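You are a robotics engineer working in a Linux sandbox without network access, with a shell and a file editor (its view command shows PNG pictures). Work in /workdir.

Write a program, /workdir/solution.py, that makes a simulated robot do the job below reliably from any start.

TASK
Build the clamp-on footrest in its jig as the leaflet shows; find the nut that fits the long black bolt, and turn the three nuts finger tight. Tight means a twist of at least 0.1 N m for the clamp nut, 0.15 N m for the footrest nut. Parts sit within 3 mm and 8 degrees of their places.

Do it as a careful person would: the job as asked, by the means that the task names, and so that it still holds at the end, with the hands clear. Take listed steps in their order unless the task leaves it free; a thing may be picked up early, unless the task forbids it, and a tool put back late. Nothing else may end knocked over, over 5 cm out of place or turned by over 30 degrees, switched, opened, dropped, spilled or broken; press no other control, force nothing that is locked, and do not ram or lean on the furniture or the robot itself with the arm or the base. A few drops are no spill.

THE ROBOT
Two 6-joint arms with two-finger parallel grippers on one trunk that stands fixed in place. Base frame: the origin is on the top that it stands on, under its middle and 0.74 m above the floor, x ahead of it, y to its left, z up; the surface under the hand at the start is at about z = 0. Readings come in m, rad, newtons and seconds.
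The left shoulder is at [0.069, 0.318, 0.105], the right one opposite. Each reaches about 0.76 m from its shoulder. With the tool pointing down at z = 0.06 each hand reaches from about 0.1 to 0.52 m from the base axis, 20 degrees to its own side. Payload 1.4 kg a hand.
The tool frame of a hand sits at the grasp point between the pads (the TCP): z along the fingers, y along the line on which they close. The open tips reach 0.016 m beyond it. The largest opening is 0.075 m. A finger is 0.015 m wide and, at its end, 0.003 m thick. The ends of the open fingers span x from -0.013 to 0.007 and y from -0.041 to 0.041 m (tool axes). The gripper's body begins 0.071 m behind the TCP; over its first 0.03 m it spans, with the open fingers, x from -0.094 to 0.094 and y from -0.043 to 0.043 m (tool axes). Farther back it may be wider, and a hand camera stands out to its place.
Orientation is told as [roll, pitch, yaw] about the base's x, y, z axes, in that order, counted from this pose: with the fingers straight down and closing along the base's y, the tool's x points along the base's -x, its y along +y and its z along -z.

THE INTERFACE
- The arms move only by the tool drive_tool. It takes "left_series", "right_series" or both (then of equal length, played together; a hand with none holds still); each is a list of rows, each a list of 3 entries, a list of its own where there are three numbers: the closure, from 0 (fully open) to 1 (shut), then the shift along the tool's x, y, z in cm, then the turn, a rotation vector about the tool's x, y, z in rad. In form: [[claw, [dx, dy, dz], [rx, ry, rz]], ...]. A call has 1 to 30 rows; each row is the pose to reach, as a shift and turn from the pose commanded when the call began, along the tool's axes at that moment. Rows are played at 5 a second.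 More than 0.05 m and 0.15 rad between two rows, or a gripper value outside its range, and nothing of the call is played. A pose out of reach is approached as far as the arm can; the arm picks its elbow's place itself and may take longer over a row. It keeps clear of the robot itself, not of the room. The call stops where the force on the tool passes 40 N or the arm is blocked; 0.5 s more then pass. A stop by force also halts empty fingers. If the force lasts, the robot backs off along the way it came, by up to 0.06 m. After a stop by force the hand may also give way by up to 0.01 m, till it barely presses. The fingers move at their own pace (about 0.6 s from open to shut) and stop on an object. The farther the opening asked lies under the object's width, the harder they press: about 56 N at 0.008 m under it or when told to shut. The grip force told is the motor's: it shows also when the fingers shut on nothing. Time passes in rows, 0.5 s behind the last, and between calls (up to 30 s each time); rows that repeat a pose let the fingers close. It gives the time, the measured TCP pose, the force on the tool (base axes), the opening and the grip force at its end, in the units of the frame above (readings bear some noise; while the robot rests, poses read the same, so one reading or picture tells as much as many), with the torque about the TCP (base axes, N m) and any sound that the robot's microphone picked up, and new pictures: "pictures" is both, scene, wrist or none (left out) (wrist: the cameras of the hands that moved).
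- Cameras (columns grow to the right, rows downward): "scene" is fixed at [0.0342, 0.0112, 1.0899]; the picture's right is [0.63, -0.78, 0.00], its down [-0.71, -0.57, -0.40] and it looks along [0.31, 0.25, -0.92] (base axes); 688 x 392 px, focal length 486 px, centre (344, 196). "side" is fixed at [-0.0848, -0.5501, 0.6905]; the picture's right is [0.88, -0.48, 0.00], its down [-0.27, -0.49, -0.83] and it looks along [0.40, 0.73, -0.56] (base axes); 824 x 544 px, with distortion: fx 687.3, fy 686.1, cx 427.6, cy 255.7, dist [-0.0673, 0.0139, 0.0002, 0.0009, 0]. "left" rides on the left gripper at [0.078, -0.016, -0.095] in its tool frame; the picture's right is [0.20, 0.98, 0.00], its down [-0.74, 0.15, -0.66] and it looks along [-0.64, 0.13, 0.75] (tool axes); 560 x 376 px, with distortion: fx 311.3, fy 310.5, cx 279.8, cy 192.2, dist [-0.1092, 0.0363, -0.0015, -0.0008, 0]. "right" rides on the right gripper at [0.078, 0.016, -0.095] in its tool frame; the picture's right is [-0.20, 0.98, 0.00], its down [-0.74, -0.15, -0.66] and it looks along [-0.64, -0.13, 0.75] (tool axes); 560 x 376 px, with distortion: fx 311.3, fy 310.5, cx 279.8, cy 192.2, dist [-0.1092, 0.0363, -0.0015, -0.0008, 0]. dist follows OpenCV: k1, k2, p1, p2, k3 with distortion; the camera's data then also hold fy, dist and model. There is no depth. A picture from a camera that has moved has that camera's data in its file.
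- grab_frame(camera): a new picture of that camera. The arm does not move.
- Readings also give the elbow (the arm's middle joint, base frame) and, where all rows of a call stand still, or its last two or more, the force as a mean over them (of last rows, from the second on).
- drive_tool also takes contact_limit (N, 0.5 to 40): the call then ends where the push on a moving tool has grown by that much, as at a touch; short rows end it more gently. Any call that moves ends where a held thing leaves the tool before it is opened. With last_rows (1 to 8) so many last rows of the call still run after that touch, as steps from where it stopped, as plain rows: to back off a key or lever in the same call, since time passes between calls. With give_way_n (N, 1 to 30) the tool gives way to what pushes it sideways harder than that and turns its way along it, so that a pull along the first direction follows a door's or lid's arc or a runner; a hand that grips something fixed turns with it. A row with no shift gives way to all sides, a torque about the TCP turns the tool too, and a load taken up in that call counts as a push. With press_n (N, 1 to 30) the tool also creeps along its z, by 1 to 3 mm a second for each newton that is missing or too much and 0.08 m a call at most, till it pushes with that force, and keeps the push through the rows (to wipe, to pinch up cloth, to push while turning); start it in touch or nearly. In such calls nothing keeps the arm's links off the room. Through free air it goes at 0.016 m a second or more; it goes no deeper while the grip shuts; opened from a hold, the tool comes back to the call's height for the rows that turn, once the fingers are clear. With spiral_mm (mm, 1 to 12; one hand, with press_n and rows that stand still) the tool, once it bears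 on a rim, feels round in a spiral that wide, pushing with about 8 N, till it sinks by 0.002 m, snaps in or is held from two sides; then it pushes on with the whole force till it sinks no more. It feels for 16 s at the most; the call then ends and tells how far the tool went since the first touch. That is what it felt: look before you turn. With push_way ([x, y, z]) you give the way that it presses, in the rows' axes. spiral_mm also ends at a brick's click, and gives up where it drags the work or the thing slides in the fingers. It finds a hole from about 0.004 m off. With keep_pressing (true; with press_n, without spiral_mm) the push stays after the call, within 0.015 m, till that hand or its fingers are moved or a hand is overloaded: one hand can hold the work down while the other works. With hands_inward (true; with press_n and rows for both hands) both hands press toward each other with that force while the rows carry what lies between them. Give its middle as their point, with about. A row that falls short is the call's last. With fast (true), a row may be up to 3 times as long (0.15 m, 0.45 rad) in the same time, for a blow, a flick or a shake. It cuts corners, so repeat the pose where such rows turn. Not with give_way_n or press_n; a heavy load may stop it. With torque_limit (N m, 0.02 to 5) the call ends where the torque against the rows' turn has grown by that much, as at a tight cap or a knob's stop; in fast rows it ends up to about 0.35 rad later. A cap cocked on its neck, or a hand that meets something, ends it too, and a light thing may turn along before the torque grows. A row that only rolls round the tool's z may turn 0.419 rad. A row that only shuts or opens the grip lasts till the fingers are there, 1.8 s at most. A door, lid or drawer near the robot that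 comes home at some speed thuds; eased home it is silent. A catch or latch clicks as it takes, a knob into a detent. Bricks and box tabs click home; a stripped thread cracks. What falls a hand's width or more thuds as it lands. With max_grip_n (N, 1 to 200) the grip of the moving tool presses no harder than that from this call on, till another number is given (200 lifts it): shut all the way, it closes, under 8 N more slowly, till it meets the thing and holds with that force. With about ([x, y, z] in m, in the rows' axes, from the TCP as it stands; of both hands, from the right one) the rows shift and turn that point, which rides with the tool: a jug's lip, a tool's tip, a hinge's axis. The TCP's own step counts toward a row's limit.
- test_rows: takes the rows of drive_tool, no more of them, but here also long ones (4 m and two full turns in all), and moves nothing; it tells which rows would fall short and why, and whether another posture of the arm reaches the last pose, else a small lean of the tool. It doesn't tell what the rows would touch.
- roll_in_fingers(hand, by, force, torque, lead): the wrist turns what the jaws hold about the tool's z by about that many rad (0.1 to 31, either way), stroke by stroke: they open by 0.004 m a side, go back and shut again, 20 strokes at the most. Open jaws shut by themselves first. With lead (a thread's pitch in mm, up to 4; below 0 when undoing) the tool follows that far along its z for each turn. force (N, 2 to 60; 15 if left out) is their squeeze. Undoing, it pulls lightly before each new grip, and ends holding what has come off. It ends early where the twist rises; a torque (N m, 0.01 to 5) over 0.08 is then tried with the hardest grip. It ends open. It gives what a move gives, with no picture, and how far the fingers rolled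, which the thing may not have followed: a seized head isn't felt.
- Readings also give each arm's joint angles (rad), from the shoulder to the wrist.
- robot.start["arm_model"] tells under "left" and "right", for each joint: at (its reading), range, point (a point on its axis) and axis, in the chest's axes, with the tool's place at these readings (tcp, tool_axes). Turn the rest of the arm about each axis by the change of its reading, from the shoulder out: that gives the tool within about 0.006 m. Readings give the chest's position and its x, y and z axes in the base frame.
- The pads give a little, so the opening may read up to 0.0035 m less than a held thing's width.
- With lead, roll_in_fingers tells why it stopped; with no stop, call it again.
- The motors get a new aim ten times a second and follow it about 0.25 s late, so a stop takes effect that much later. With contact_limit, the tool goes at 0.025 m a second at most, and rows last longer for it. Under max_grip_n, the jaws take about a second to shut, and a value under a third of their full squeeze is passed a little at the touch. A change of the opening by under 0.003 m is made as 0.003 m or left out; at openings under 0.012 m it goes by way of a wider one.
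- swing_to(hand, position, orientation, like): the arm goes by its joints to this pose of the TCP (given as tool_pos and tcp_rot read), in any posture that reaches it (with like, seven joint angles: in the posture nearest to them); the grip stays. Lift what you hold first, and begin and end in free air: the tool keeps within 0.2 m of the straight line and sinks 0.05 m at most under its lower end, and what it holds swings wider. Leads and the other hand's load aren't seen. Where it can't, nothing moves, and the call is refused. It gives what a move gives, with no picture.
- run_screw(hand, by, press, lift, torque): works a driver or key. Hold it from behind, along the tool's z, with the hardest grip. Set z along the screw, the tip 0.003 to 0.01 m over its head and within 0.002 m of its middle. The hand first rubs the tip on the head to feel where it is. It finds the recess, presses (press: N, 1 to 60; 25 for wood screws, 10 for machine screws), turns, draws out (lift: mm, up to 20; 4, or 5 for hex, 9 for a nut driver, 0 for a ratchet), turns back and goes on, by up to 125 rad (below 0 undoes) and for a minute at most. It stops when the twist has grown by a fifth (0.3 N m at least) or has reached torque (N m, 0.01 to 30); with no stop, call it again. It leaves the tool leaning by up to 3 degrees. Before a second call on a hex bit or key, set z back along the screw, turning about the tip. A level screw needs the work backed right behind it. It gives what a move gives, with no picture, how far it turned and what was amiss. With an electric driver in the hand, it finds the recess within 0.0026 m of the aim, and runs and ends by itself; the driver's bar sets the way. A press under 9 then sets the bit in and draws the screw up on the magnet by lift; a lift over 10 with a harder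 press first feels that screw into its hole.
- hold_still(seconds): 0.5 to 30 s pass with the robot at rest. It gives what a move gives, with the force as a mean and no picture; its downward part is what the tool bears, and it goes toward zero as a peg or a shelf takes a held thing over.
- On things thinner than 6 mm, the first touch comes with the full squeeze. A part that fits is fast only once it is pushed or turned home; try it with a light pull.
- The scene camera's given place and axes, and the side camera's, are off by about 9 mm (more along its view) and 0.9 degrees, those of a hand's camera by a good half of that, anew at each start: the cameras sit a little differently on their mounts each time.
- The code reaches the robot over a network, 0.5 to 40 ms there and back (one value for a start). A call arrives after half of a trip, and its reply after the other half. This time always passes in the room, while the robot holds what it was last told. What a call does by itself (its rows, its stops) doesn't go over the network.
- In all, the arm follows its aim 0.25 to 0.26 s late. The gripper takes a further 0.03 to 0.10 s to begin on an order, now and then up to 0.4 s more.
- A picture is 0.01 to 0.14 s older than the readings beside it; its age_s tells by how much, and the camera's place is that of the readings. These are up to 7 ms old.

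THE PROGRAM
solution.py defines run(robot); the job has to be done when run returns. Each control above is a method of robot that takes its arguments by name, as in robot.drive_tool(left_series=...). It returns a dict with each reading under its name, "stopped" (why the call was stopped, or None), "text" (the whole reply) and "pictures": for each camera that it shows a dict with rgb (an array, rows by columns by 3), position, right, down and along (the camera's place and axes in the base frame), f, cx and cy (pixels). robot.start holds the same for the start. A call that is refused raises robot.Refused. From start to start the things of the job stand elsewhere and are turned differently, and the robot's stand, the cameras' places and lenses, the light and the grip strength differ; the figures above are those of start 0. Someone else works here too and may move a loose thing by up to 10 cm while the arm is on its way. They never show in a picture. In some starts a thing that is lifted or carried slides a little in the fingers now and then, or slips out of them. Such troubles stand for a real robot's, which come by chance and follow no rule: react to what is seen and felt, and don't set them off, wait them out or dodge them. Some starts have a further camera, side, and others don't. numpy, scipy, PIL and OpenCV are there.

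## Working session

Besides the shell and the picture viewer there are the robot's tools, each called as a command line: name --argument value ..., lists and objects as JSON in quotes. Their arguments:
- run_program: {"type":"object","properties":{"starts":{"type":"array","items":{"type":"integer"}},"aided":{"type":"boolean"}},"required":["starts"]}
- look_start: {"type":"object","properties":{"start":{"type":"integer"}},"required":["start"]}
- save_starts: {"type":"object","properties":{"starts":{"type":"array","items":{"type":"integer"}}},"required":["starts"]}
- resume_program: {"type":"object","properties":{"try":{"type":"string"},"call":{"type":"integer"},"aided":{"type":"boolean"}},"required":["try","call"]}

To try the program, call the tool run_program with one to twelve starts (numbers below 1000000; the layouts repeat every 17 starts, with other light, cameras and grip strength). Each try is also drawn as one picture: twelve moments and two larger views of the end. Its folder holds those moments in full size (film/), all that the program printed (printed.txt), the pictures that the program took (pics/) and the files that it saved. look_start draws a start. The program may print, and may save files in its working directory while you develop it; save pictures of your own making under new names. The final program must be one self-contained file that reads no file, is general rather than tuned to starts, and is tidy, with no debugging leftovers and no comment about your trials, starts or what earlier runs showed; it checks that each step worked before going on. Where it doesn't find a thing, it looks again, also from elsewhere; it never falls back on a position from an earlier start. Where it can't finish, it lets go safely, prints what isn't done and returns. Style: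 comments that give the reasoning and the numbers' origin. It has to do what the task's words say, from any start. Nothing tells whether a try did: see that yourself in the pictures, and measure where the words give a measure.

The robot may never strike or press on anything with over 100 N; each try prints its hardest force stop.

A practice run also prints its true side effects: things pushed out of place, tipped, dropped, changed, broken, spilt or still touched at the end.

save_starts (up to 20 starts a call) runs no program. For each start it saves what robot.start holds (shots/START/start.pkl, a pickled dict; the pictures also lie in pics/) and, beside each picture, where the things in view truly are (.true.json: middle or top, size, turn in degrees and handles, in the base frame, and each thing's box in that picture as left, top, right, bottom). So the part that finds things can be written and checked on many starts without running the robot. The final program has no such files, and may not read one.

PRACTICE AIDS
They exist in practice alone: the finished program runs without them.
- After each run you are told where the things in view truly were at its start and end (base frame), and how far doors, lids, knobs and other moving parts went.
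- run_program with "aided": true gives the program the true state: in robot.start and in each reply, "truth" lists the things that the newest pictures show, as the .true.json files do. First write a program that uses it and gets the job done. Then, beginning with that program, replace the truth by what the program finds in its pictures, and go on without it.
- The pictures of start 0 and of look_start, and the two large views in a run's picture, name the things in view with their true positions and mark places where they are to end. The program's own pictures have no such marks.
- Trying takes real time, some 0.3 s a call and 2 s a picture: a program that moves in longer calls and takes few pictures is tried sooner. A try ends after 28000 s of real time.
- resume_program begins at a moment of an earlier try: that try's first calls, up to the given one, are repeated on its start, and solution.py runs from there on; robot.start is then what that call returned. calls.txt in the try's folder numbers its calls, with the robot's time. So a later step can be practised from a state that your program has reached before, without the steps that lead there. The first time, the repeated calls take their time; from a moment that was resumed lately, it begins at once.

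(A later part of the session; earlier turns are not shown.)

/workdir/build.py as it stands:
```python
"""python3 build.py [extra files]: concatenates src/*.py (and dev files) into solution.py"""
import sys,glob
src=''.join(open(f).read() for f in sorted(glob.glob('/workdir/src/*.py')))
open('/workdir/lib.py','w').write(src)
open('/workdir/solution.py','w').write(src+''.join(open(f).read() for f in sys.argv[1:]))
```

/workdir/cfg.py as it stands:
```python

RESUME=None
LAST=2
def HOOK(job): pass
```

```bash
cd /workdir; ls; wc -l src/*.py; cat mk.sh; cat final.py
```

```text
__pycache__
build.py
cfg.py
dev.py
devrun.py
e.py
e1.py
e2.py
e3.py
e4.py
ed.py
edge.py
exp1.py
exp2.py
exp3.py
exp4.py
exp5.py
exp6.py
final.py
fingfit.py
jigfit.py
k1.py
k2.py
k3.py
k4.py
k5.py
kin.py
kinfit.py
lib.py
mk.sh
mont.py
o1
off.py
offl.py
old
p1.py
p2.py
p3.py
p4.py
p5.py
partfit.py
pics
rp.py
runs
ry.py
selfit.py
selfm.pkl
selfx.npy
shapefit.py
shapes.py
shots
solution.py
src
start0
t.py
t10.py
t11.py
t12.py
t13.py
t14.py
t15.py
t16.py
t17.py
t18.py
t19.py
t2.py
t20.py
t21.py
t22.py
t23.py
t24.py
t25.py
t26.py
t27.py
t28.py
t29.py
t3.py
t30.py
t31.py
t32.py
t33.py
t34.py
t35.py
t36.py
t37.py
t38.py
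t39.py
t4.py
t40.py
t41.py
t42.py
t5.py
t6.py
t7.py
t8.py
t9.py
tr.py
truthtab.py
v
vis.py
    93 src/a_geom.py
   202 src/b_shapes.py
    78 src/c_arm.py
   211 src/d_view.py
   313 src/e_hand.py
   283 src/f_plan.py
   165 src/g_calib.py
   271 src/h_find.py
   180 src/i_grip.py
   346 src/j_work.py
   509 src/k_job.py
  2651 total
#!/bin/bash
# mk.sh [resume checkpoint or -] [last step] [hook]
cd /workdir; r=None; [ -n "$1" ] && [ "$1" != - ] && r="'$1'"
printf "\nRESUME=$r\nLAST=${2:-10}\ndef HOOK(job): ${3:-pass}\n" > cfg.py; python3 build.py devrun.py cfg.py; python3 -c "import ast;ast.parse(open('solution.py').read())"
"""writes the self-contained solution.py: src without the notes"""
import ast,glob,re,sys
text=''.join(open(f).read() for f in sorted(glob.glob('src/*.py')))
lines=text.split('\n'); drop=set()
for n in ast.walk(ast.parse(text)):
    if isinstance(n,ast.Expr) and isinstance(n.value,ast.Call):
        f=n.value.func
        if (isinstance(f,ast.Name) and f.id=='note') or (isinstance(f,ast.Attribute) and f.attr=='note'):
            drop|=set(range(n.lineno-1,n.end_lineno))
drop|={i for i,l in enumerate(lines) if l.rstrip().endswith('# DEV')}
out='\n'.join(l for i,l in enumerate(lines) if i not in drop)
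tree=ast.parse(out)
assert not re.search(r'\b(note|mm)\(',out),re.findall(r'.*\b(?:note|mm)\(.*',out)
for fn in ast.walk(tree):
    if isinstance(fn,ast.FunctionDef):
        st={n.id for n in ast.walk(fn) if isinstance(n,ast.Name) and isinstance(n.ctx,ast.Store)}|{a.arg for a in fn.args.args}|{h.name for h in ast.walk(fn) if isinstance(h,ast.ExceptHandler) and h.name}
        ld={n.id for n in ast.walk(fn) if isinstance(n,ast.Name) and isinstance(n.ctx,ast.Load)}
        u=st-ld-{'_','self'}
        if u: print('unused in',fn.name,u)
names=[n.name for n in ast.walk(tree) if isinstance(n,(ast.FunctionDef,ast.ClassDef))]+[t.id for n in tree.body if isinstance(n,ast.Assign) for x in n.targets for t in ast.walk(x) if isinstance(t,ast.Name)]
for n in names:
    if len(re.findall(r'\b'+n+r'\b',out))<2 and not n.startswith('__'): print('never used:',n)
for i,l in enumerate(out.split('\n')):
    if len(l)>130: print('long',i+1,len(l))
open(sys.argv[1] if len(sys.argv)>1 else 'solution.py','w').write(out); print(out.count('\n'),'lines')
```

```bash
cd /workdir; cat src/h_find.py
```

```text
# ---------------------------------------------------------------------------------- finding parts

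DARK, GREY, RED, BRASS, PAPER, BARE = range(6)
SILVER_NUTS = ("footrest nut", "oversize nut", "undersize nut")
# For each kind: its colour, and the turn about its z after which it looks the same (0: any).
LOOKS = {"bolt": (DARK, PI / 3), "U-bolt": (GREY, PI), "tube": (RED, PI), "saddle": (GREY, PI),
         "bracket": (DARK, 2 * PI), "rubber": (DARK, 0), "washer": (GREY, 0), "clamp nut": (BRASS, PI / 3),
         "puck": (BRASS, 0), "leaflet": (PAPER, 2 * PI), **{kind: (GREY, PI / 3) for kind in SILVER_NUTS}}
# How well each kind's edges usually fit from near. What fits less than two thirds as well is something else.
FITS = {"bolt": 0.7, "U-bolt": 0.53, "tube": 0.8, "saddle": 0.72, "bracket": 0.72, "rubber": 0.8, "washer": 0.83,
        "clamp nut": 0.46, "puck": 0.5, **{kind: 0.62 for kind in SILVER_NUTS}}
BLOCKS = {"bracket": "rest", "washer": "puck"}


def resting(kind, turn=np.eye(4), lift=0):
    """The pose of a part, so turned, with its middle over the origin and its lowest point at this height."""
    x, y, _ = turn[:3, :3] @ SHAPES[kind].centre
    return pose((-x, -y, lift - apply(turn, SHAPES[kind].corners)[:, 2].min())) @ turn


def lying_of(thing):
    """The resting pose with a thing's present tilt."""
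    return resting(thing.kind, pose(turn=turn_of(inv(thing.place) @ thing.T)))


def laid_out(kind):
    """The ways in which a part may be laid out: level, and some of them on a block or half off it."""
    turns = {"bracket": [about("x", s * a) for s in (-1, 1) for a in (0.35, 0.48, 0.6)] + [*about("y", (-0.1, 0.1))],
             "washer": [about("z", yaw) @ about("x", a) for yaw in np.arange(0, 2 * PI, PI / 4) for a in (0.35, 0.55)]}
    level = [resting(kind, lift=0.003 * (kind == "U-bolt"))]        # that one stands in a holder
    return level + [resting(kind, lift=0.01)] * (kind in BLOCKS) + [resting(kind, turn) for turn in turns.get(kind, [])]


def fallen(kind):
    """The ways in which a part may lie after a fall, with its length along x: on its side, and upside down."""
    if "nut" in kind:       # on its flange's rim and the top of a flat
        side = resting(kind, about("y", PI / 2 + 0.27) @ about("z", PI / 6))
        return [*(about("z", np.arange(0, 2 * PI, PI / 6)) @ side), resting(kind, about("y", PI))]
    side = {"bolt": about("y", PI / 2 + 0.035) @ about("z", PI / 6), "U-bolt": about("y", PI / 2) @ about("z", PI / 2),
            "rubber": about("y", PI / 2), "saddle": about("x", PI / 2), "bracket": about("x", PI / 2)}.get(kind)
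    upturned = [resting(kind, about("x", PI))] * (kind == "saddle")
    return [] if side is None else [*(about("z", (0, PI)) @ resting(kind, side)), *upturned]


def righted(kind, lying):
    """The resting poses in which a part that has fallen over may be put down, to get it upright.

    Near the table the gripper can lean by 0.7 rad either way. That is enough for a squat part, which falls
    the rest of the way by itself, and is turned twice if it is upside down. The bracket only has to topple.
    """
    turn = {"saddle": 1.3, "clamp nut": 1.3, "footrest nut": 1.3, "bracket": 0.6}.get(kind)
    if not turn or tilt_of(lying) < 1:
        return [resting(kind)]
    axis = np.cross(lying[:3, 2], (0, 0, 1))
    axis = unit(axis) if norm(axis) > 0.3 else lying[:3, 0 if kind == "saddle" else 1]
    return [resting(kind, pose(turn=turn * axis) @ pose(turn=turn_of(lying)))]


def ramp(value, none, full):
    return np.clip((value - none) / (full - none), 0, 1)


def tones(rgb):
    """Logarithms of brightness, of red over blue and of red over green: light only adds to them."""
    log = np.log(cv2.GaussianBlur(rgb, (0, 0), 0.8).astype(np.float32) + 4)
    return np.dstack([log.mean(2), log[..., 0] - log[..., 2], log[..., 0] - log[..., 1]])


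def table_tone(views, jig):
    """The tones of the mat round the jig, in this camera and this light."""
    around = apply(jig, np.vstack([ring(r, 0, n=40) for r in (105, 125)]) * MM)
    pixels = [view.project(around) for view in views]
    return np.median(np.vstack([view.read(tones(view.rgb), at[view.shows(at)]) for view, at in zip(views, pixels)]), 0)


def colours(view):
    """How much each pixel looks like each colour, from 0 to 1.

    Against the table, red over blue is -0.4 on grey, black and white things, -0.95 on the jig and
    +0.15 on brass; brightness is -0.4 to -1.4 on black, -0.3 to 0.4 on steel and 0.6 on paper;
    red over green is +1 on the tube. Brass differs so little that it is told by its contrasts.
    """
    light, warm, red = np.moveaxis(tones(view.rgb) - view.hand.table.astype(np.float32), 2, 0)
    table = (abs(warm) < 0.12) & ~view.blind
    light = light - (np.median(light[table]) if table.mean() > 0.05 else 0)
    neutral = ramp(warm, -0.1, -0.25) * ramp(warm, -0.8, -0.6)
    black = np.maximum(ramp(light, -0.15, -0.45) * ramp(warm, -0.03, -0.18), ramp(light, -0.6, -0.9))
    busy = np.sqrt(cv2.GaussianBlur((light - cv2.GaussianBlur(light, (0, 0), 3)) ** 2, (0, 0), 1.5))
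    return np.dstack([black * ramp(warm, -0.8, -0.6), neutral * ramp(light, -0.8, -0.45), ramp(red, 0.3, 0.55),
                      ramp(busy, 0.03, 0.1) * ramp(warm, -0.15, 0) * ramp(red, 0.15, 0.06),
                      neutral * ramp(light, 0, 0.3),
                      ramp(abs(warm), 0.2, 0.12) * ramp(busy, 0.035, 0.02)]).astype(np.float32)


class Chart:
    """The colours of the space over the table, at a few heights, averaged over some views.

    A point inside a thing has the thing's colour from every side, and a point beside it has not.
    """
    STEP = 2.5 * MM
    LEVELS = np.array([2, 6, 12, 24, 45, 65, 95]) * MM

    def __init__(self, bench, views, centre, half):
        self.views = views
        n = 4 * int(half / self.STEP / 2)
        self.corner = centre[:2] - (n - 1) / 2 * self.STEP
        coarse = (np.arange(n // 4) * 4 + 1.5) * self.STEP
        points = grid(self.LEVELS, self.corner[0] + coarse, self.corner[1] + coarse)[:, [1, 2, 0]]
        total = np.zeros((len(self.LEVELS), n, n, 7), np.float32)
        for view in views:
            robot = bench.robot_in(view)
            image = np.dstack([colours(view) * ~robot[..., None], np.where(robot, 0.15, 1)])
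            image = (image * ~view.blind[..., None]).astype(np.float32)
            local = apply(inv(view.T), points).reshape(len(self.LEVELS), n // 4, n // 4, 3)
            for level, at in zip(total, local):
                pixels = cv2.resize(view.pixels(at).astype(np.float32), (n, n))
                weight = cv2.resize(((at[..., 2] > 0.03) / (0.04 + (at ** 2).sum(2))).astype(np.float32), (n, n))
                for part in (slice(0, 4), slice(4, 7)):
                    level[..., part] += cv2.remap(np.ascontiguousarray(image[..., part]), pixels, None,
                                                  cv2.INTER_LINEAR) * weight[..., None]
        self.shares = total[..., :6] / (total[..., 6:] + 0.5)

    def place(self, cell):
        return np.r_[self.corner + np.multiply(cell, self.STEP), 0]

    def at(self, points, colour, level=0):
        cells = np.round((points[..., :2] - self.corner) / self.STEP).astype(int)
        inside = ((cells >= 0) & (cells < self.shares.shape[1])).all(-1)
        cells = cells.clip(0, self.shares.shape[1] - 1)
        return inside * self.shares[level, cells[..., 0], cells[..., 1], colour]

    def bare(self):
        """Points of the table, 2 cm apart, with nothing within 3 cm."""
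        clear = ndimage.minimum_filter(ndimage.uniform_filter(self.shares[0, ..., BARE], 5), 21, mode="constant") > 0.5
        return self.corner + np.argwhere(clear[::8, ::8]) * 8 * self.STEP

    def peaks(self, kind, rest, yaws, count, known=()):
        """Poses (the rest pose, turned and shifted) at which the kind's colour fills its shape and no more.

        They lie where bare table is near, and outside of the known things.
        """
        shape, colour = SHAPES[kind], LOOKS[kind][0]
        margin = 0.02 if kind == "leaflet" else 0.007
        reach = int((norm(apply(rest, shape.corners)[:, :2], axis=1).max() + margin) / self.STEP) + 1
        steps = np.arange(-reach, reach + 1) * self.STEP
        points = grid(self.LEVELS, steps, steps)[:, [1, 2, 0]]
        distance = shape.distance(apply(inv(rest), points), 2 * margin).reshape(-1, len(steps), len(steps))
        inside = distance < 0.5 * MM
        beside = (distance > 0.35 * margin) & (distance < margin)
        if kind == "leaflet":       # only its front counts; behind it is the wall
            front = (points[:, 0] < 0.05).reshape(distance.shape) & (self.LEVELS < 0.03)[:, None, None]
            inside, beside = inside & front, beside & front
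        beside &= inside.any((1, 2), keepdims=True)
        kernels = (inside / inside.sum() - beside / beside.sum()).astype(np.float32)
        scores = []
        for yaw in yaws:
            turn = cv2.getRotationMatrix2D((reach, reach), np.degrees(yaw), 1)
            scores.append(sum(cv2.filter2D(np.ascontiguousarray(level[..., colour]), -1,
                                           cv2.warpAffine(kernel, turn, kernel.shape), borderType=cv2.BORDER_CONSTANT)
                              for level, kernel in zip(self.shares, kernels) if kernel.any()))
        score, turn = np.max(scores, 0), np.argmax(scores, 0)
        score *= ndimage.uniform_filter(self.shares[0, ..., BARE], 33) > 0.12
        cells = np.argwhere((score == ndimage.maximum_filter(score, 61 if kind == "leaflet" else 9)) & (score > 0.1))
        found = []
        for cell in sorted(map(tuple, cells), key=lambda cell: -score[cell]):
            thing = Thing(kind, pose(self.place(cell)) @ about("z", yaws[turn[cell]]) @ rest)
            thing.rest, thing.score = rest, score[cell]
            foot = thing.centre[None] * (1, 1, 0) + (0, 0, 0.003)
            if all(other.shape.distance(apply(inv(other.T), foot), 0.01) > 0.002 for other in known):
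                found.append(thing)
            if len(found) == count:
                break
        return found

    def best_views(self, thing, count):
        """The nearest views that show most of the thing."""
        def merit(view):
            local = apply(inv(view.T) @ thing.T, thing.shape.points[::5])
            share = (view.shows(view.pixels(local)) & (local[:, 2] > 0.03)).mean()
            return (share > 0.6) * share ** 2 / norm(local.mean(0))
        return sorted(filter(merit, self.views), key=merit)[::-1][:count]


def freedom(thing):
    """The doubt in a loose thing's pose. Only one that leans on a block may have any height and tilt."""
    aslant = 0.05 < tilt_of(thing.rest) < 1
    return np.array([2 * MM, 2 * MM, 2 * MM * aslant, 0.1 * aslant, 0.1 * aslant, 0.1])


def agreement(thing, views, others):
    """A thing's score. The views disagree by as much as the nuts differ in size, so each gets its own shift."""
    return np.mean([scan(thing, [view], square(3 * MM, 0.5 * MM), others=others)[1] for view in views] or 0)


def refine(kind, place, rests, views, others=()):
    """The thing of this kind that fits best near a place, lying in one of these ways."""
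    trials, span = [], 6 * MM + 0.09 * SHAPES[kind].radius
    for rest in rests:
        period = LOOKS[kind][1] if abs(rest[2, 2]) > 0.99 else 0 if SHAPES[kind].radius < 0.02 else PI
        yaws = np.arange(0, PI / 3, PI / 12) if 0 < period < 2 else np.arange(-0.1, 0.11, 0.05) if period else [0]
        thing = Thing(kind, place @ rest)
        turns = inv(rest) @ about("z", np.r_[yaws, np.add(yaws, PI)] if kind == "bracket" else yaws) @ rest
        thing.T, thing.score = scan(thing, views, square(span, 1 * MM), turns, others)
        thing.rests, thing.rest = rests, rest
        trials.append(thing)
    trials = sorted(trials, key=lambda thing: -thing.score)[:3]
    for thing in trials:
        if thing.score > 0.12:
            thing.T = locate(thing, views, freedom(thing), (3, 3, 2, 2), others)
        thing.score = agreement(thing, views, others)
    return max(trials, key=lambda thing: thing.score - 0.03 * (tilt_of(thing.rest) > 0.05))


def candidates(chart, kind, known, may_have_fallen=False):
    """The things of this kind that the chart and its pictures suggest."""
    groups = [laid_out(kind)]
    if may_have_fallen and "nut" in kind:       # these make the same blot however they lie
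        groups[0] += fallen(kind)
    elif may_have_fallen and fallen(kind):
        groups = [groups[0] + fallen(kind)[2:], fallen(kind)[:2]]
    found = []
    for rests in groups:
        yaws = [0] if LOOKS[kind][1] < 2 and tilt_of(rests[0]) < 1 else np.arange(0, PI, PI / 16)
        for blot in chart.peaks(kind, rests[0], yaws, 10, known):
            views = chart.best_views(blot, 4)
            found.append(refine(kind, blot.place, rests, views))
            found[-1].score = (found[-1].score + 0.5 * blot.score) * min(len(views) / 3, 1)
    return found


def find(chart, kinds, known):
    """The likeliest thing of each of these kinds, as far as there is one. Each place goes to what fits it best."""
    found, wanted = [], list(kinds)
    for thing in sorted((thing for kind in sorted(set(kinds)) for thing in candidates(chart, kind, known)),
                        key=lambda thing: -thing.score):
        if thing.kind in wanted and not any(overlap(thing, other) for other in found):
            wanted.remove(thing.kind)
            found.append(thing)
    return found


def find_leaflets(chart, jig):
    """The leaflet behind the jig, and more of them assumed on both sides, where the chart does not reach."""
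    found = chart.peaks("leaflet", np.eye(4), np.arange(-0.24, 0.25, 0.03), 3)
    for leaflet in found:       # by its colour it seems a centimetre or two too near; its edges tell better
        leaflet.T, leaflet.score = scan(leaflet, chart.views, square(24 * MM, 2 * MM) + (0.01, 0, 0),
                                        about("z", np.arange(-0.1, 0.11, 0.01)), [jig])
    for best in sorted(found, key=lambda leaflet: -leaflet.score)[:1]:
        if best.score > 0.4:
            T = best.T @ pose((-5 * MM, 0, 0))
            return [Thing("leaflet", T)] + [Thing("leaflet", pose(T[:3, 3] + (0, y, 0))) for y in (-0.94, -0.52, 0.52)]
    return []


def find_block(thing, yaw, views, others):
    """The block that a thing lies on, leans on or lies beside, which stands square to the jig; or None."""
    shape, best, flat = SHAPES[BLOCKS[thing.kind]], None, thing.T[2, 3] < 2 * MM
    for shift in square(thing.shape.radius + shape.radius + 10 * MM, 10 * MM):
        block = Thing(BLOCKS[thing.kind], pose(thing.centre * (1, 1, 0) + shift) @ about("z", yaw))
        if overlap(block, thing, (-18 if flat else -8) * MM) and not (flat and overlap(block, thing, 2.5 * MM)):
            block.T, block.score = scan(block, views, square(5 * MM, 1 * MM), others=[thing, *others])
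            if block.score > (best.score if best else 0.35 if flat else 0.25):
                best = best if any(overlap(block, other) for other in others) else block
    return best


def overlap(a, b, depth=1 * MM):
    return any(p.shape.distance(apply(inv(p.T) @ q.T, q.shape.points[::7]), 0.02).min() < -depth
               for p, q in ((a, b), (b, a))) or norm((a.centre - b.centre)[:2]) < 0.008
```

```bash
cd /workdir; cat src/j_work.py
```

```text
# ---------------------------------------------------------------------------------- handling parts

# Things of much the same size and colour are told apart by comparing how well each would fit.
RIVALS = {kind: group for group in (("washer", *SILVER_NUTS), ("clamp nut", "puck")) for kind in group}
PARKED = np.array([-0.8, -0.3, 1.75, 1.2, PI / 2, 0])       # folded up, and turned to its own side


class Workshop:
    """The two hands, what they know of the table, and how they find, take and put down parts."""

    def __init__(self, robot):
        self.robot = robot
        self.hands = [Hand(robot, side) for side in ("left", "right")]
        self.hand, self.helper = self.hands     # one builds; the other watches, and hands over what is out of reach
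        self.hand.other, self.helper.other = self.helper, self.hand
        self.bench = Bench(self.hands)
        self.jig = None
        self.seated = []        # the parts in the jig
        self.spurned = []       # poses of the tool at which a grasp has failed
        self.failed = []        # and the kinds and places of the things that were to be grasped
        self.last_seen = {}     # for each kind, where to begin looking if it is gone
        self.ghosts = []        # things that were thought to be there, but did not show from near
        self.home = None        # the pose from which the held part was taken, if it may go back there
        self.lying = None       # and how it rested there
        self.bare = None        # points of the table with nothing near

    def park(self, hand):
        self.bench.travel(hand, PARKED, opening=OPEN)

    def jig_places(self):
        """Where the jig may be: as the scene camera shows it, then with the arm out of its way, then as the hand does."""
        for _ in range(2):
            yield from jig_guesses([View(self.robot.grab_frame(camera="scene")["pictures"]["scene"])])
            self.park(self.hand)
        sweep = grid(np.arange(-1.5, 1.3, 0.45), [-0.2], [1.45], [1.3], [PI / 2], (-1, 1))
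        yield from jig_guesses(views_from(self.bench, self.hand, sweep))

    def find_jig(self):
        """Find the jig and calibrate the building hand on it. Returns the views of it."""
        for guess in self.jig_places():
            try:
                views = jig_views(self.bench, self.hand, guess, 14)
                self.jig = Thing("jig", calibrate(self.hand, views, guess, False), JIG)
                return views
            except Trouble as trouble:
                print("Looking elsewhere for the jig:", trouble)
        raise Trouble("no jig is to be seen")

    def look_over_table(self):
        """Find the jig, the leaflets and the parts."""
        bench, hand = self.bench, self.hand
        self.park(self.helper)
        views = self.find_jig()
        bench.things, centre = [self.jig], self.jig.T[:3, 3]
        views += survey(bench, hand, hand.arm.base, 0.15, views)
        for blot in Chart(bench, views, hand.arm.base, 0.17).peaks("bolt", resting("bolt"), [0], 1, self.known()):
            blot.rests = laid_out("bolt")
            bench.things += [blot] * int(blot.score > 0.35)
        note("near bolt", [(mm(t.centre), t.score) for t in bench.things[1:]])
        bench.lean = np.inf
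        views += survey(bench, hand, centre, 0.42, views)
        chart = Chart(bench, views, centre, 0.45)
        bench.leaflets = find_leaflets(chart, self.jig) or bench.leaflets
        bench.things += find(chart, [*GRIPS, "clamp nut", "oversize nut", "undersize nut"], self.known())
        self.bare = chart.bare()

    def calibrate_helper(self):
        self.park(self.hand)
        calibrate(self.helper, jig_views(self.bench, self.helper, self.jig.T, 10), self.jig.T, True)
        self.park(self.helper)

    def known(self):
        return self.bench.fixed + self.bench.leaflets + self.bench.things

    def loose(self, kind):
        return [thing for thing in self.bench.things if thing.kind == kind and thing not in self.seated]

    def near(self, point, radius=0.1):
        return [thing for thing in self.bench.things if norm((thing.centre - point)[:2]) < radius + thing.shape.radius]

    def close_views(self, hand, point, count):
        return views_from(self.bench, hand, self.bench.postures_to_see(hand, point, count))

    def suspects(self, kind):
        """What may be a loose thing of this kind: the known ones, then what shows round where it was, wider and wider."""
        hand, bench = self.hand, self.bench
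        rivals = [thing for other in RIVALS.get(kind, ()) for thing in self.loose(other) if thing.rests and not thing.sure]
        yield from dict.fromkeys(sorted(self.loose(kind), key=self.failures) + rivals)
        centre, views = self.last_seen.get(kind, self.jig.T[:3, 3]) * (1, 1, 0), []
        for centre, radius in ((centre, 0.14), (centre, 0.28), (self.jig.T[:3, 3], 0.5)):
            views += self.close_views(hand, centre, 2)
            views += survey(bench, hand, centre, radius, views)
            # What has only been seen from afar may have been mistaken, and be what is sought.
            known = [thing for thing in self.known() if thing.sure or thing.rests is None or radius < 0.2]
            found = candidates(Chart(bench, views, centre, radius + 0.04), kind, known, True)
            for thing in found:
                thing.score -= 0.3 * sum(ghost.kind == kind and overlap(ghost, thing) for ghost in self.ghosts)
            found = sorted(found, key=lambda thing: -thing.score)[:3]
            note("seek", kind, radius, len(views), [(mm(t.centre), round(float(t.score), 2)) for t in found])
            yield from (thing for thing in found if thing.score > 0.35)

    def failures(self, thing):
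        """How many grasps have failed at a thing."""
        return sum(kind == thing.kind and norm(at - thing.centre) < 0.008 for kind, at in self.failed)

    def seek(self, kind):
        """A loose thing of this kind, seen from near. After two failed grasps at a doubtful one, a better one is sought."""
        doubtful = None
        for suspect in self.suspects(kind):
            if suspect.kind == kind and suspect in self.bench.things:
                self.last_seen[kind] = suspect.centre
            thing = self.inspect(self.hand, suspect)
            if thing and thing.kind == kind and not (doubtful and thing.score < 0.9 * doubtful.score):
                if self.failures(thing) != 2 or (thing.score > 0.9 * FITS[kind] and "nut" not in kind):
                    return thing
                doubtful = doubtful or thing
        if doubtful not in self.bench.things:
            raise Trouble(f"no {kind} is to be seen")
        return doubtful

    def inspect(self, hand, suspect):
        """Look at a loose thing from near. Returns what is there, with its pose measured, or None."""
        bench = self.bench
        views = self.close_views(hand, suspect.centre, 3)
        if not views:
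            views = survey(bench, hand, suspect.centre, 0.04, [])
        if suspect in bench.things:
            bench.things.remove(suspect)
        others = [other for other in self.near(suspect.centre) if other.rests is None or not overlap(other, suspect)]
        trials = [refine(kind, suspect.place, suspect.rests if kind == suspect.kind else
                         laid_out(kind) + fallen(kind) * int(tilt_of(suspect.rest) > 1), views, others)
                  for kind in RIVALS.get(suspect.kind, [suspect.kind])]
        thing = max(trials, key=lambda trial: trial.score)
        note("inspect", suspect.kind, len(views), np.round([t.score for t in trials], 2), thing.kind, mm(thing.T[:3, 3]), tilt_of(thing.T).round(2))
        if thing.score < FITS[thing.kind] * (2 / 3 if tilt_of(thing.T) < 1 else 0.55):
            self.ghosts.append(suspect)
            return None
        (thing.T,), _ = measure(views, [thing], [freedom(thing)], pivots=[pose(thing.centre)])
        if LOOKS[thing.kind][1] == PI / 3 and abs(thing.T[2, 2]) > 0.99:      # a hexagon's turn shows only faintly
            thing.T = max(thing.T @ about("z", np.arange(-PI / 6, PI / 6, PI / 48)),
                          key=lambda T: agreement(Thing(thing.kind, T), views, others))
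        thing.sure = True
        bench.things = [thing] + [other for other in bench.things
                                  if other.rests is None or not overlap(other, thing, 3 * MM if other.sure else 1 * MM)]
        if thing.kind in BLOCKS and not self.loose(BLOCKS[thing.kind]):
            bench.things += filter(None, [find_block(thing, yaw_of(self.jig.T) + PI / 2, views, others)])
            note(" block", [(round(b.score, 2), mm((inv(self.jig.T) @ b.T)[:2, 3])) for b in self.loose(BLOCKS[thing.kind])])
        return thing

    @staticmethod
    def holds(thing):
        """The ways to take hold of a thing, the better first: the poses that it may be taken to have, and grips."""
        if tilt_of(thing.T) < 1:
            yield thing.T @ twins(thing.kind), grips(thing.kind)
        if not 0.2 < tilt_of(thing.T) < 1:      # between level fingers, a flat thing that leans would flip up
            yield thing.T[None], rough_grips(thing)

    def take(self, hand, thing, poses, plan, lift=LIFT[-1]):
        """Take a thing that may have any of these poses, as planned, and lift it."""
        _, grip, width, (way, *_) = plan
        bench, opening, T, slant = self.bench, width + 2 * GAP, poses[way % len(poses)], SLANTS[way // len(poses)]
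        top = apply(T, thing.shape.corners)[:, 2].max() - (T @ grip)[2, 3] + TIP
        over = hand.solve(way_up(np.linspace(0.02, LIFT[-1] if slant.any() else top + 0.018, 8), slant) @ T @ grip)
        good = (hand.arm.room(over) > 0.03) & (bench.clearance(hand, over, opening) > 0.003) & (hand.own_gap(over) > 0.006)
        hand.grip(opening)
        try:
            bench.travel(hand, over[max(np.cumprod(good).sum() - 1, 0)])
            part = self.grasp(hand, thing, T, grip, width)
        except Trouble:
            self.spurned.append(T @ grip)
            self.failed.append((thing.kind, thing.centre))
            self.let_go(hand, opening)
            raise
        bench.things.remove(thing)
        hand.held, hand.held_width = Thing(thing.kind, inv(hand.tool) @ part), hand.width
        hand.held.T[1, 3] -= hand.held.centre[1]         # closing has drawn it to the middle
        if thing.kind == "rubber":      # its grooves, 9 mm apart, show from so near
            hand.held.shape = rubber_shape(hand.width / MM, range(9, 64, 9))
        self.home = part if tilt_of(part) < 0.01 and thing not in self.seated else None
        self.lying = lying_of(thing)
        bench.back_off(hand, lift)
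        self.look_at_held(hand)

    def grasp(self, hand, thing, T, grip, width):
        """From just over a thing, go down and shut the fingers on it. Returns its pose."""
        # From here the camera shows how the fingers stand to it, whatever the arm's errors are.
        view, part = hand.look_close(), Thing(thing.kind, T)
        others = [other for other in self.near(thing.centre) if other is not thing]
        part.T, score = scan(part, [view], square(5 * MM, 0.5 * MM), others=others)
        note(" over", round(score, 2), mm((part.T - T)[:3, 3]))
        self.robot.note("over", view=view.T, part=(part.kind, part.T), T=T, tool=hand.tool, mount=hand.mount(), width=hand.width)
        if score > 0.6 * thing.score:
            part.T = locate(part, [view], [1 * MM, 1 * MM, 0, 0, 0, 0.03], (2, 2), others)
        elif self.failures(thing):      # it has been found here again, so it only shows badly from above
            part.T = T
        else:
            raise Trouble(f"the {thing.kind} has moved")
        grasp = part.T @ grip
        tips = min(apply(T, shape.corners)[:, 2].min() for shape, T in hand.screens(grasp)[:2])
        with contextlib.suppress(FellShort):    # next to its own body, the robot may refuse the last millimetres
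            hand.glide(up(0.008) @ grasp)
            hand.settle(up(0.008) @ grasp, 1 * MM, tries=2)
            if tips < 1.5 * MM:     # that is less than the arm's error, so the fingers feel for the table
                hand.glide(up(-3 * MM) @ grasp, 1.5 * MM, free=False)
                hand.follow(hand.q, free=False)     # and ease off, or they would stick to it as they close
            else:
                hand.glide(grasp, 2 * MM)
                hand.settle(grasp, 0.8 * MM, tries=3, free=False)
        note(" at", mm((hand.tool - grasp)[:3, 3]), mm(tips), hand.reply[hand.side + "_force"])
        if hand.tool[2, 3] > grasp[2, 3] - min(tips, 0) + 5.5 * MM or norm((hand.tool - grasp)[:2, 3]) > GAP:
            raise Trouble(f"something is in the fingers' way at the {thing.kind}")
        width = own_width(thing, grip, width)
        self.shut(hand, thing.kind, width)
        least, most = 0.6 * width - 1 * MM, width + 2.5 * MM
        if thing.kind == "footrest nut" and width < 20 * MM:
            # By its flats it reads 1 mm under its width, and the other silver nuts differ from it by 2.5 mm or more.
            least, most = width - 2.3 * MM, width + 1.2 * MM
        if not least < hand.width < most:
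            raise Trouble(f"the fingers missed the {thing.kind}: they read {hand.width / MM:.1f} mm")
        return part.T

    @staticmethod
    def shut(hand, kind, width):
        """Shut the fingers on a part. Where they meet a nut's flange, they try again a little higher."""
        hand.grip(0, SQUEEZE.get(kind, 200))
        for _ in range(2):
            if "nut" in kind and width + 2 * MM < hand.width < width + 8 * MM:
                note("  flange", hand.width)
                hand.grip(width + 2 * GAP)
                hand.glide(up(2 * MM) @ hand.tool, free=False)
                hand.grip(0)

    @staticmethod
    def still_held(hand):
        if hand.width < hand.held_width - 3 * MM:
            raise Trouble(f"the {hand.held.kind} has slipped out")

    def look_at_held(self, hand):
        """See whether the held part has slid down. More than that cannot be told from one picture."""
        self.still_held(hand)
        part, views = Thing(hand.held.kind, hand.tool @ hand.held.T, hand.held.shape), [hand.look_close()]
        near = scan(part, views, square(1 * MM, 0.5 * MM, np.arange(-4, 4.1, 0.5) * MM))
        far = scan(part, views, still_gripped(part, hand.tool, hand.width, square(1 * MM, 0.5 * MM, np.arange(-30, 0, 0.5) * MM)))
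        note(" held %.2f %.2f" % (near[1], far[1]), mm((near[0] - part.T)[2, 3]), mm((far[0] - part.T)[2, 3]))
        if far[1] > near[1] + 0.05:
            hand.held.T = inv(hand.tool) @ far[0]

    def let_go(self, hand, opening, height=0.035):
        hand.grip(opening)
        hand.held = None
        self.bench.back_off(hand, height)

    def put_downs(self, hand, kind, seat, lying, drops=(0, 4, 8, 14)):
        """Stacks of poses in which a part may be put on the bare table, with how it then rests; the handiest first.

        Best is upright, with a turn to the building arm like that in its seat, so that one grip serves for
        both; else it is put as it was lying. Where the fingertips reach below it, it is let go a little higher.
        """
        spots, chosen = np.c_[self.bare, np.full(len(self.bare), 0.005)], []
        room = SHAPES[kind].radius + 0.025
        for thing in self.known():
            spots = spots[thing.shape.distance(apply(inv(thing.T), spots), room + 0.01) > room]
        cost = sum((norm(spots[:, :2] - other.arm.base, axis=1) - 0.28) ** 2 for other in (hand, self.hand))
        cost += 0.1 * norm(spots - self.jig.T[:3, 3], axis=1) ** 2
        for _ in range(min(len(spots), 8)):
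            chosen.append(spots[cost.argmin()] * (1, 1, 0))
            cost[norm(spots - chosen[-1], axis=1) < 0.05] += 1
        rests = righted(kind, lying)
        if tilt_of(lying) > 0.1:        # a part that leans on its block falls flat when it is put down so
            rests.insert(len(rests) * int(tilt_of(lying) > 1), lying)
        for rest, drop, spread, spot in itertools.product(rests, drops, (0.45, PI), chosen):
            round_arm = [np.arctan2(*(point[:2] - self.hand.arm.base)[::-1]) for point in (spot, seat[:3, 3])]
            yaws = np.arange(0, 2 * PI, PI / 12)
            yaws = yaws[abs(wrap(yaws, LOOKS[kind][1] or PI / 12)) <= spread] + yaw_of(seat) + round_arm[0] - round_arm[1]
            yield pose(spot + (0, 0, drop * MM)) @ about("z", yaws) @ rest, rest

    def put_aside(self, hand, seat):
        """Put the held part down: back where it was, or else wherever that can be done."""
        kind, shape = hand.held.kind, SHAPES[hand.held.kind]
        home = [] if self.home is None else [(self.home[None], resting(kind))]
        # If it has slid or swung too far in the fingers for anything else, it goes down as it hangs now.
        hanging = resting(kind, pose(turn=turn_of(hand.tool @ hand.held.T)))
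        for poses, rest in itertools.chain(home, self.put_downs(hand, kind, seat, self.lying),
                                           self.put_downs(hand, kind, seat, hanging, (0, 8, 16, 24, 32))):
            plan = plan_grip(self.bench, hand, (inv(hand.held.T)[None], np.full(1, hand.width), np.zeros(1)),
                             [raised(poses, LIFT + 2 * MM)])
            if plan:
                break
        else:
            raise Trouble(f"there is no place to put the {kind} down")
        T = poses[plan[3][0]]
        note("put down", kind, mm(T[:3, 3]), tilt_of(T).round(2))
        self.bench.travel(hand, hand.solve(up(0.025) @ T @ inv(hand.held.T)))
        self.look_at_held(hand)
        hand.glide(up(0.006) @ T @ inv(hand.held.T), free=False)
        hand.glide(up(-0.001) @ T @ inv(hand.held.T), 2 * MM, free=False)
        thing = Thing(kind, pose((hand.tool @ hand.held.T - T)[:3, 3] * (1, 1, 0)) @ T)
        thing.rests = laid_out(kind) + fallen(kind) * ("nut" in kind or bool(tilt_of(T) > 0.1))
        thing.rest = min(thing.rests, key=lambda other: norm((other - rest)[2, :3]))
        self.bench.things.insert(0, thing)
        self.let_go(hand, hand.width + 2 * GAP, apply(T, shape.corners)[:, 2].max() - hand.tool[2, 3] + 0.035)

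    def bring(self, hand, thing, seat):
        """Put a thing that cannot be taken straight to its seat where it can. Returns whether this hand could."""
        options = []
        for here, choices in self.holds(thing):
            start = lifted(hand, thing, here)
            plan = plan_grip(self.bench, hand, choices, [start], thing, self.spurned)
            if plan:
                options.append((plan[0] + 0.5 * len(options), here, choices, start))
                if plan[0] < 0.8:
                    break
        for _, here, choices, start in sorted(options, key=lambda option: option[0]):
            for poses, _ in self.put_downs(hand, thing.kind, seat, lying_of(thing)):
                plan = plan_grip(self.bench, hand, choices, [start, raised(poses, LIFT)], thing, self.spurned)
                if plan:
                    note("bring", hand.side, thing.kind, "%.2f" % plan[0], "lean %.2f" % tilt_of(start[plan[3][0], 0] @ plan[1] @ DOWN), "slant", plan[3][0] // len(here), "width", mm(plan[2]))
                    self.take(hand, thing, here, plan)
                    self.home = None
                    self.put_aside(hand, seat)
                    return True
        return False

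    def fetch(self, kind, ways):
        """Take a part so that it can go along one of these ways, which is returned; regrip it first if need be."""
        hand, helper = self.hand, self.helper
        for regrips in range(4):
            thing, plan = self.seek(kind), None
            here, choices = next(self.holds(thing))
            if tilt_of(thing.T) < 1 or kind == "U-bolt":    # what has fallen over is stood up first, if it can stand
                plan = plan_grip(self.bench, hand, choices, [lifted(hand, thing, here), ways], thing, self.spurned)
            good = plan and (plan[0] < 2.5 or regrips or kind == "U-bolt")
            if not good and self.bring(hand, thing, ways[0, 0]):
                continue
            if plan:
                note(kind, "plan %.2f pitch %.1f" % (plan[0], -np.arctan2(-plan[1][2, 0], -plan[1][2, 2])), mm(plan[1][:3, 3]), "slant", plan[3][0] // len(here))
                self.take(hand, thing, here, plan)
                return ways[plan[3][1]]
            self.park(hand)
            thing = self.inspect(helper, thing)
            if not thing or not self.bring(helper, thing, ways[0, 0]):
                break
            self.park(helper)
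        raise Trouble(f"the {kind} is out of reach")
```

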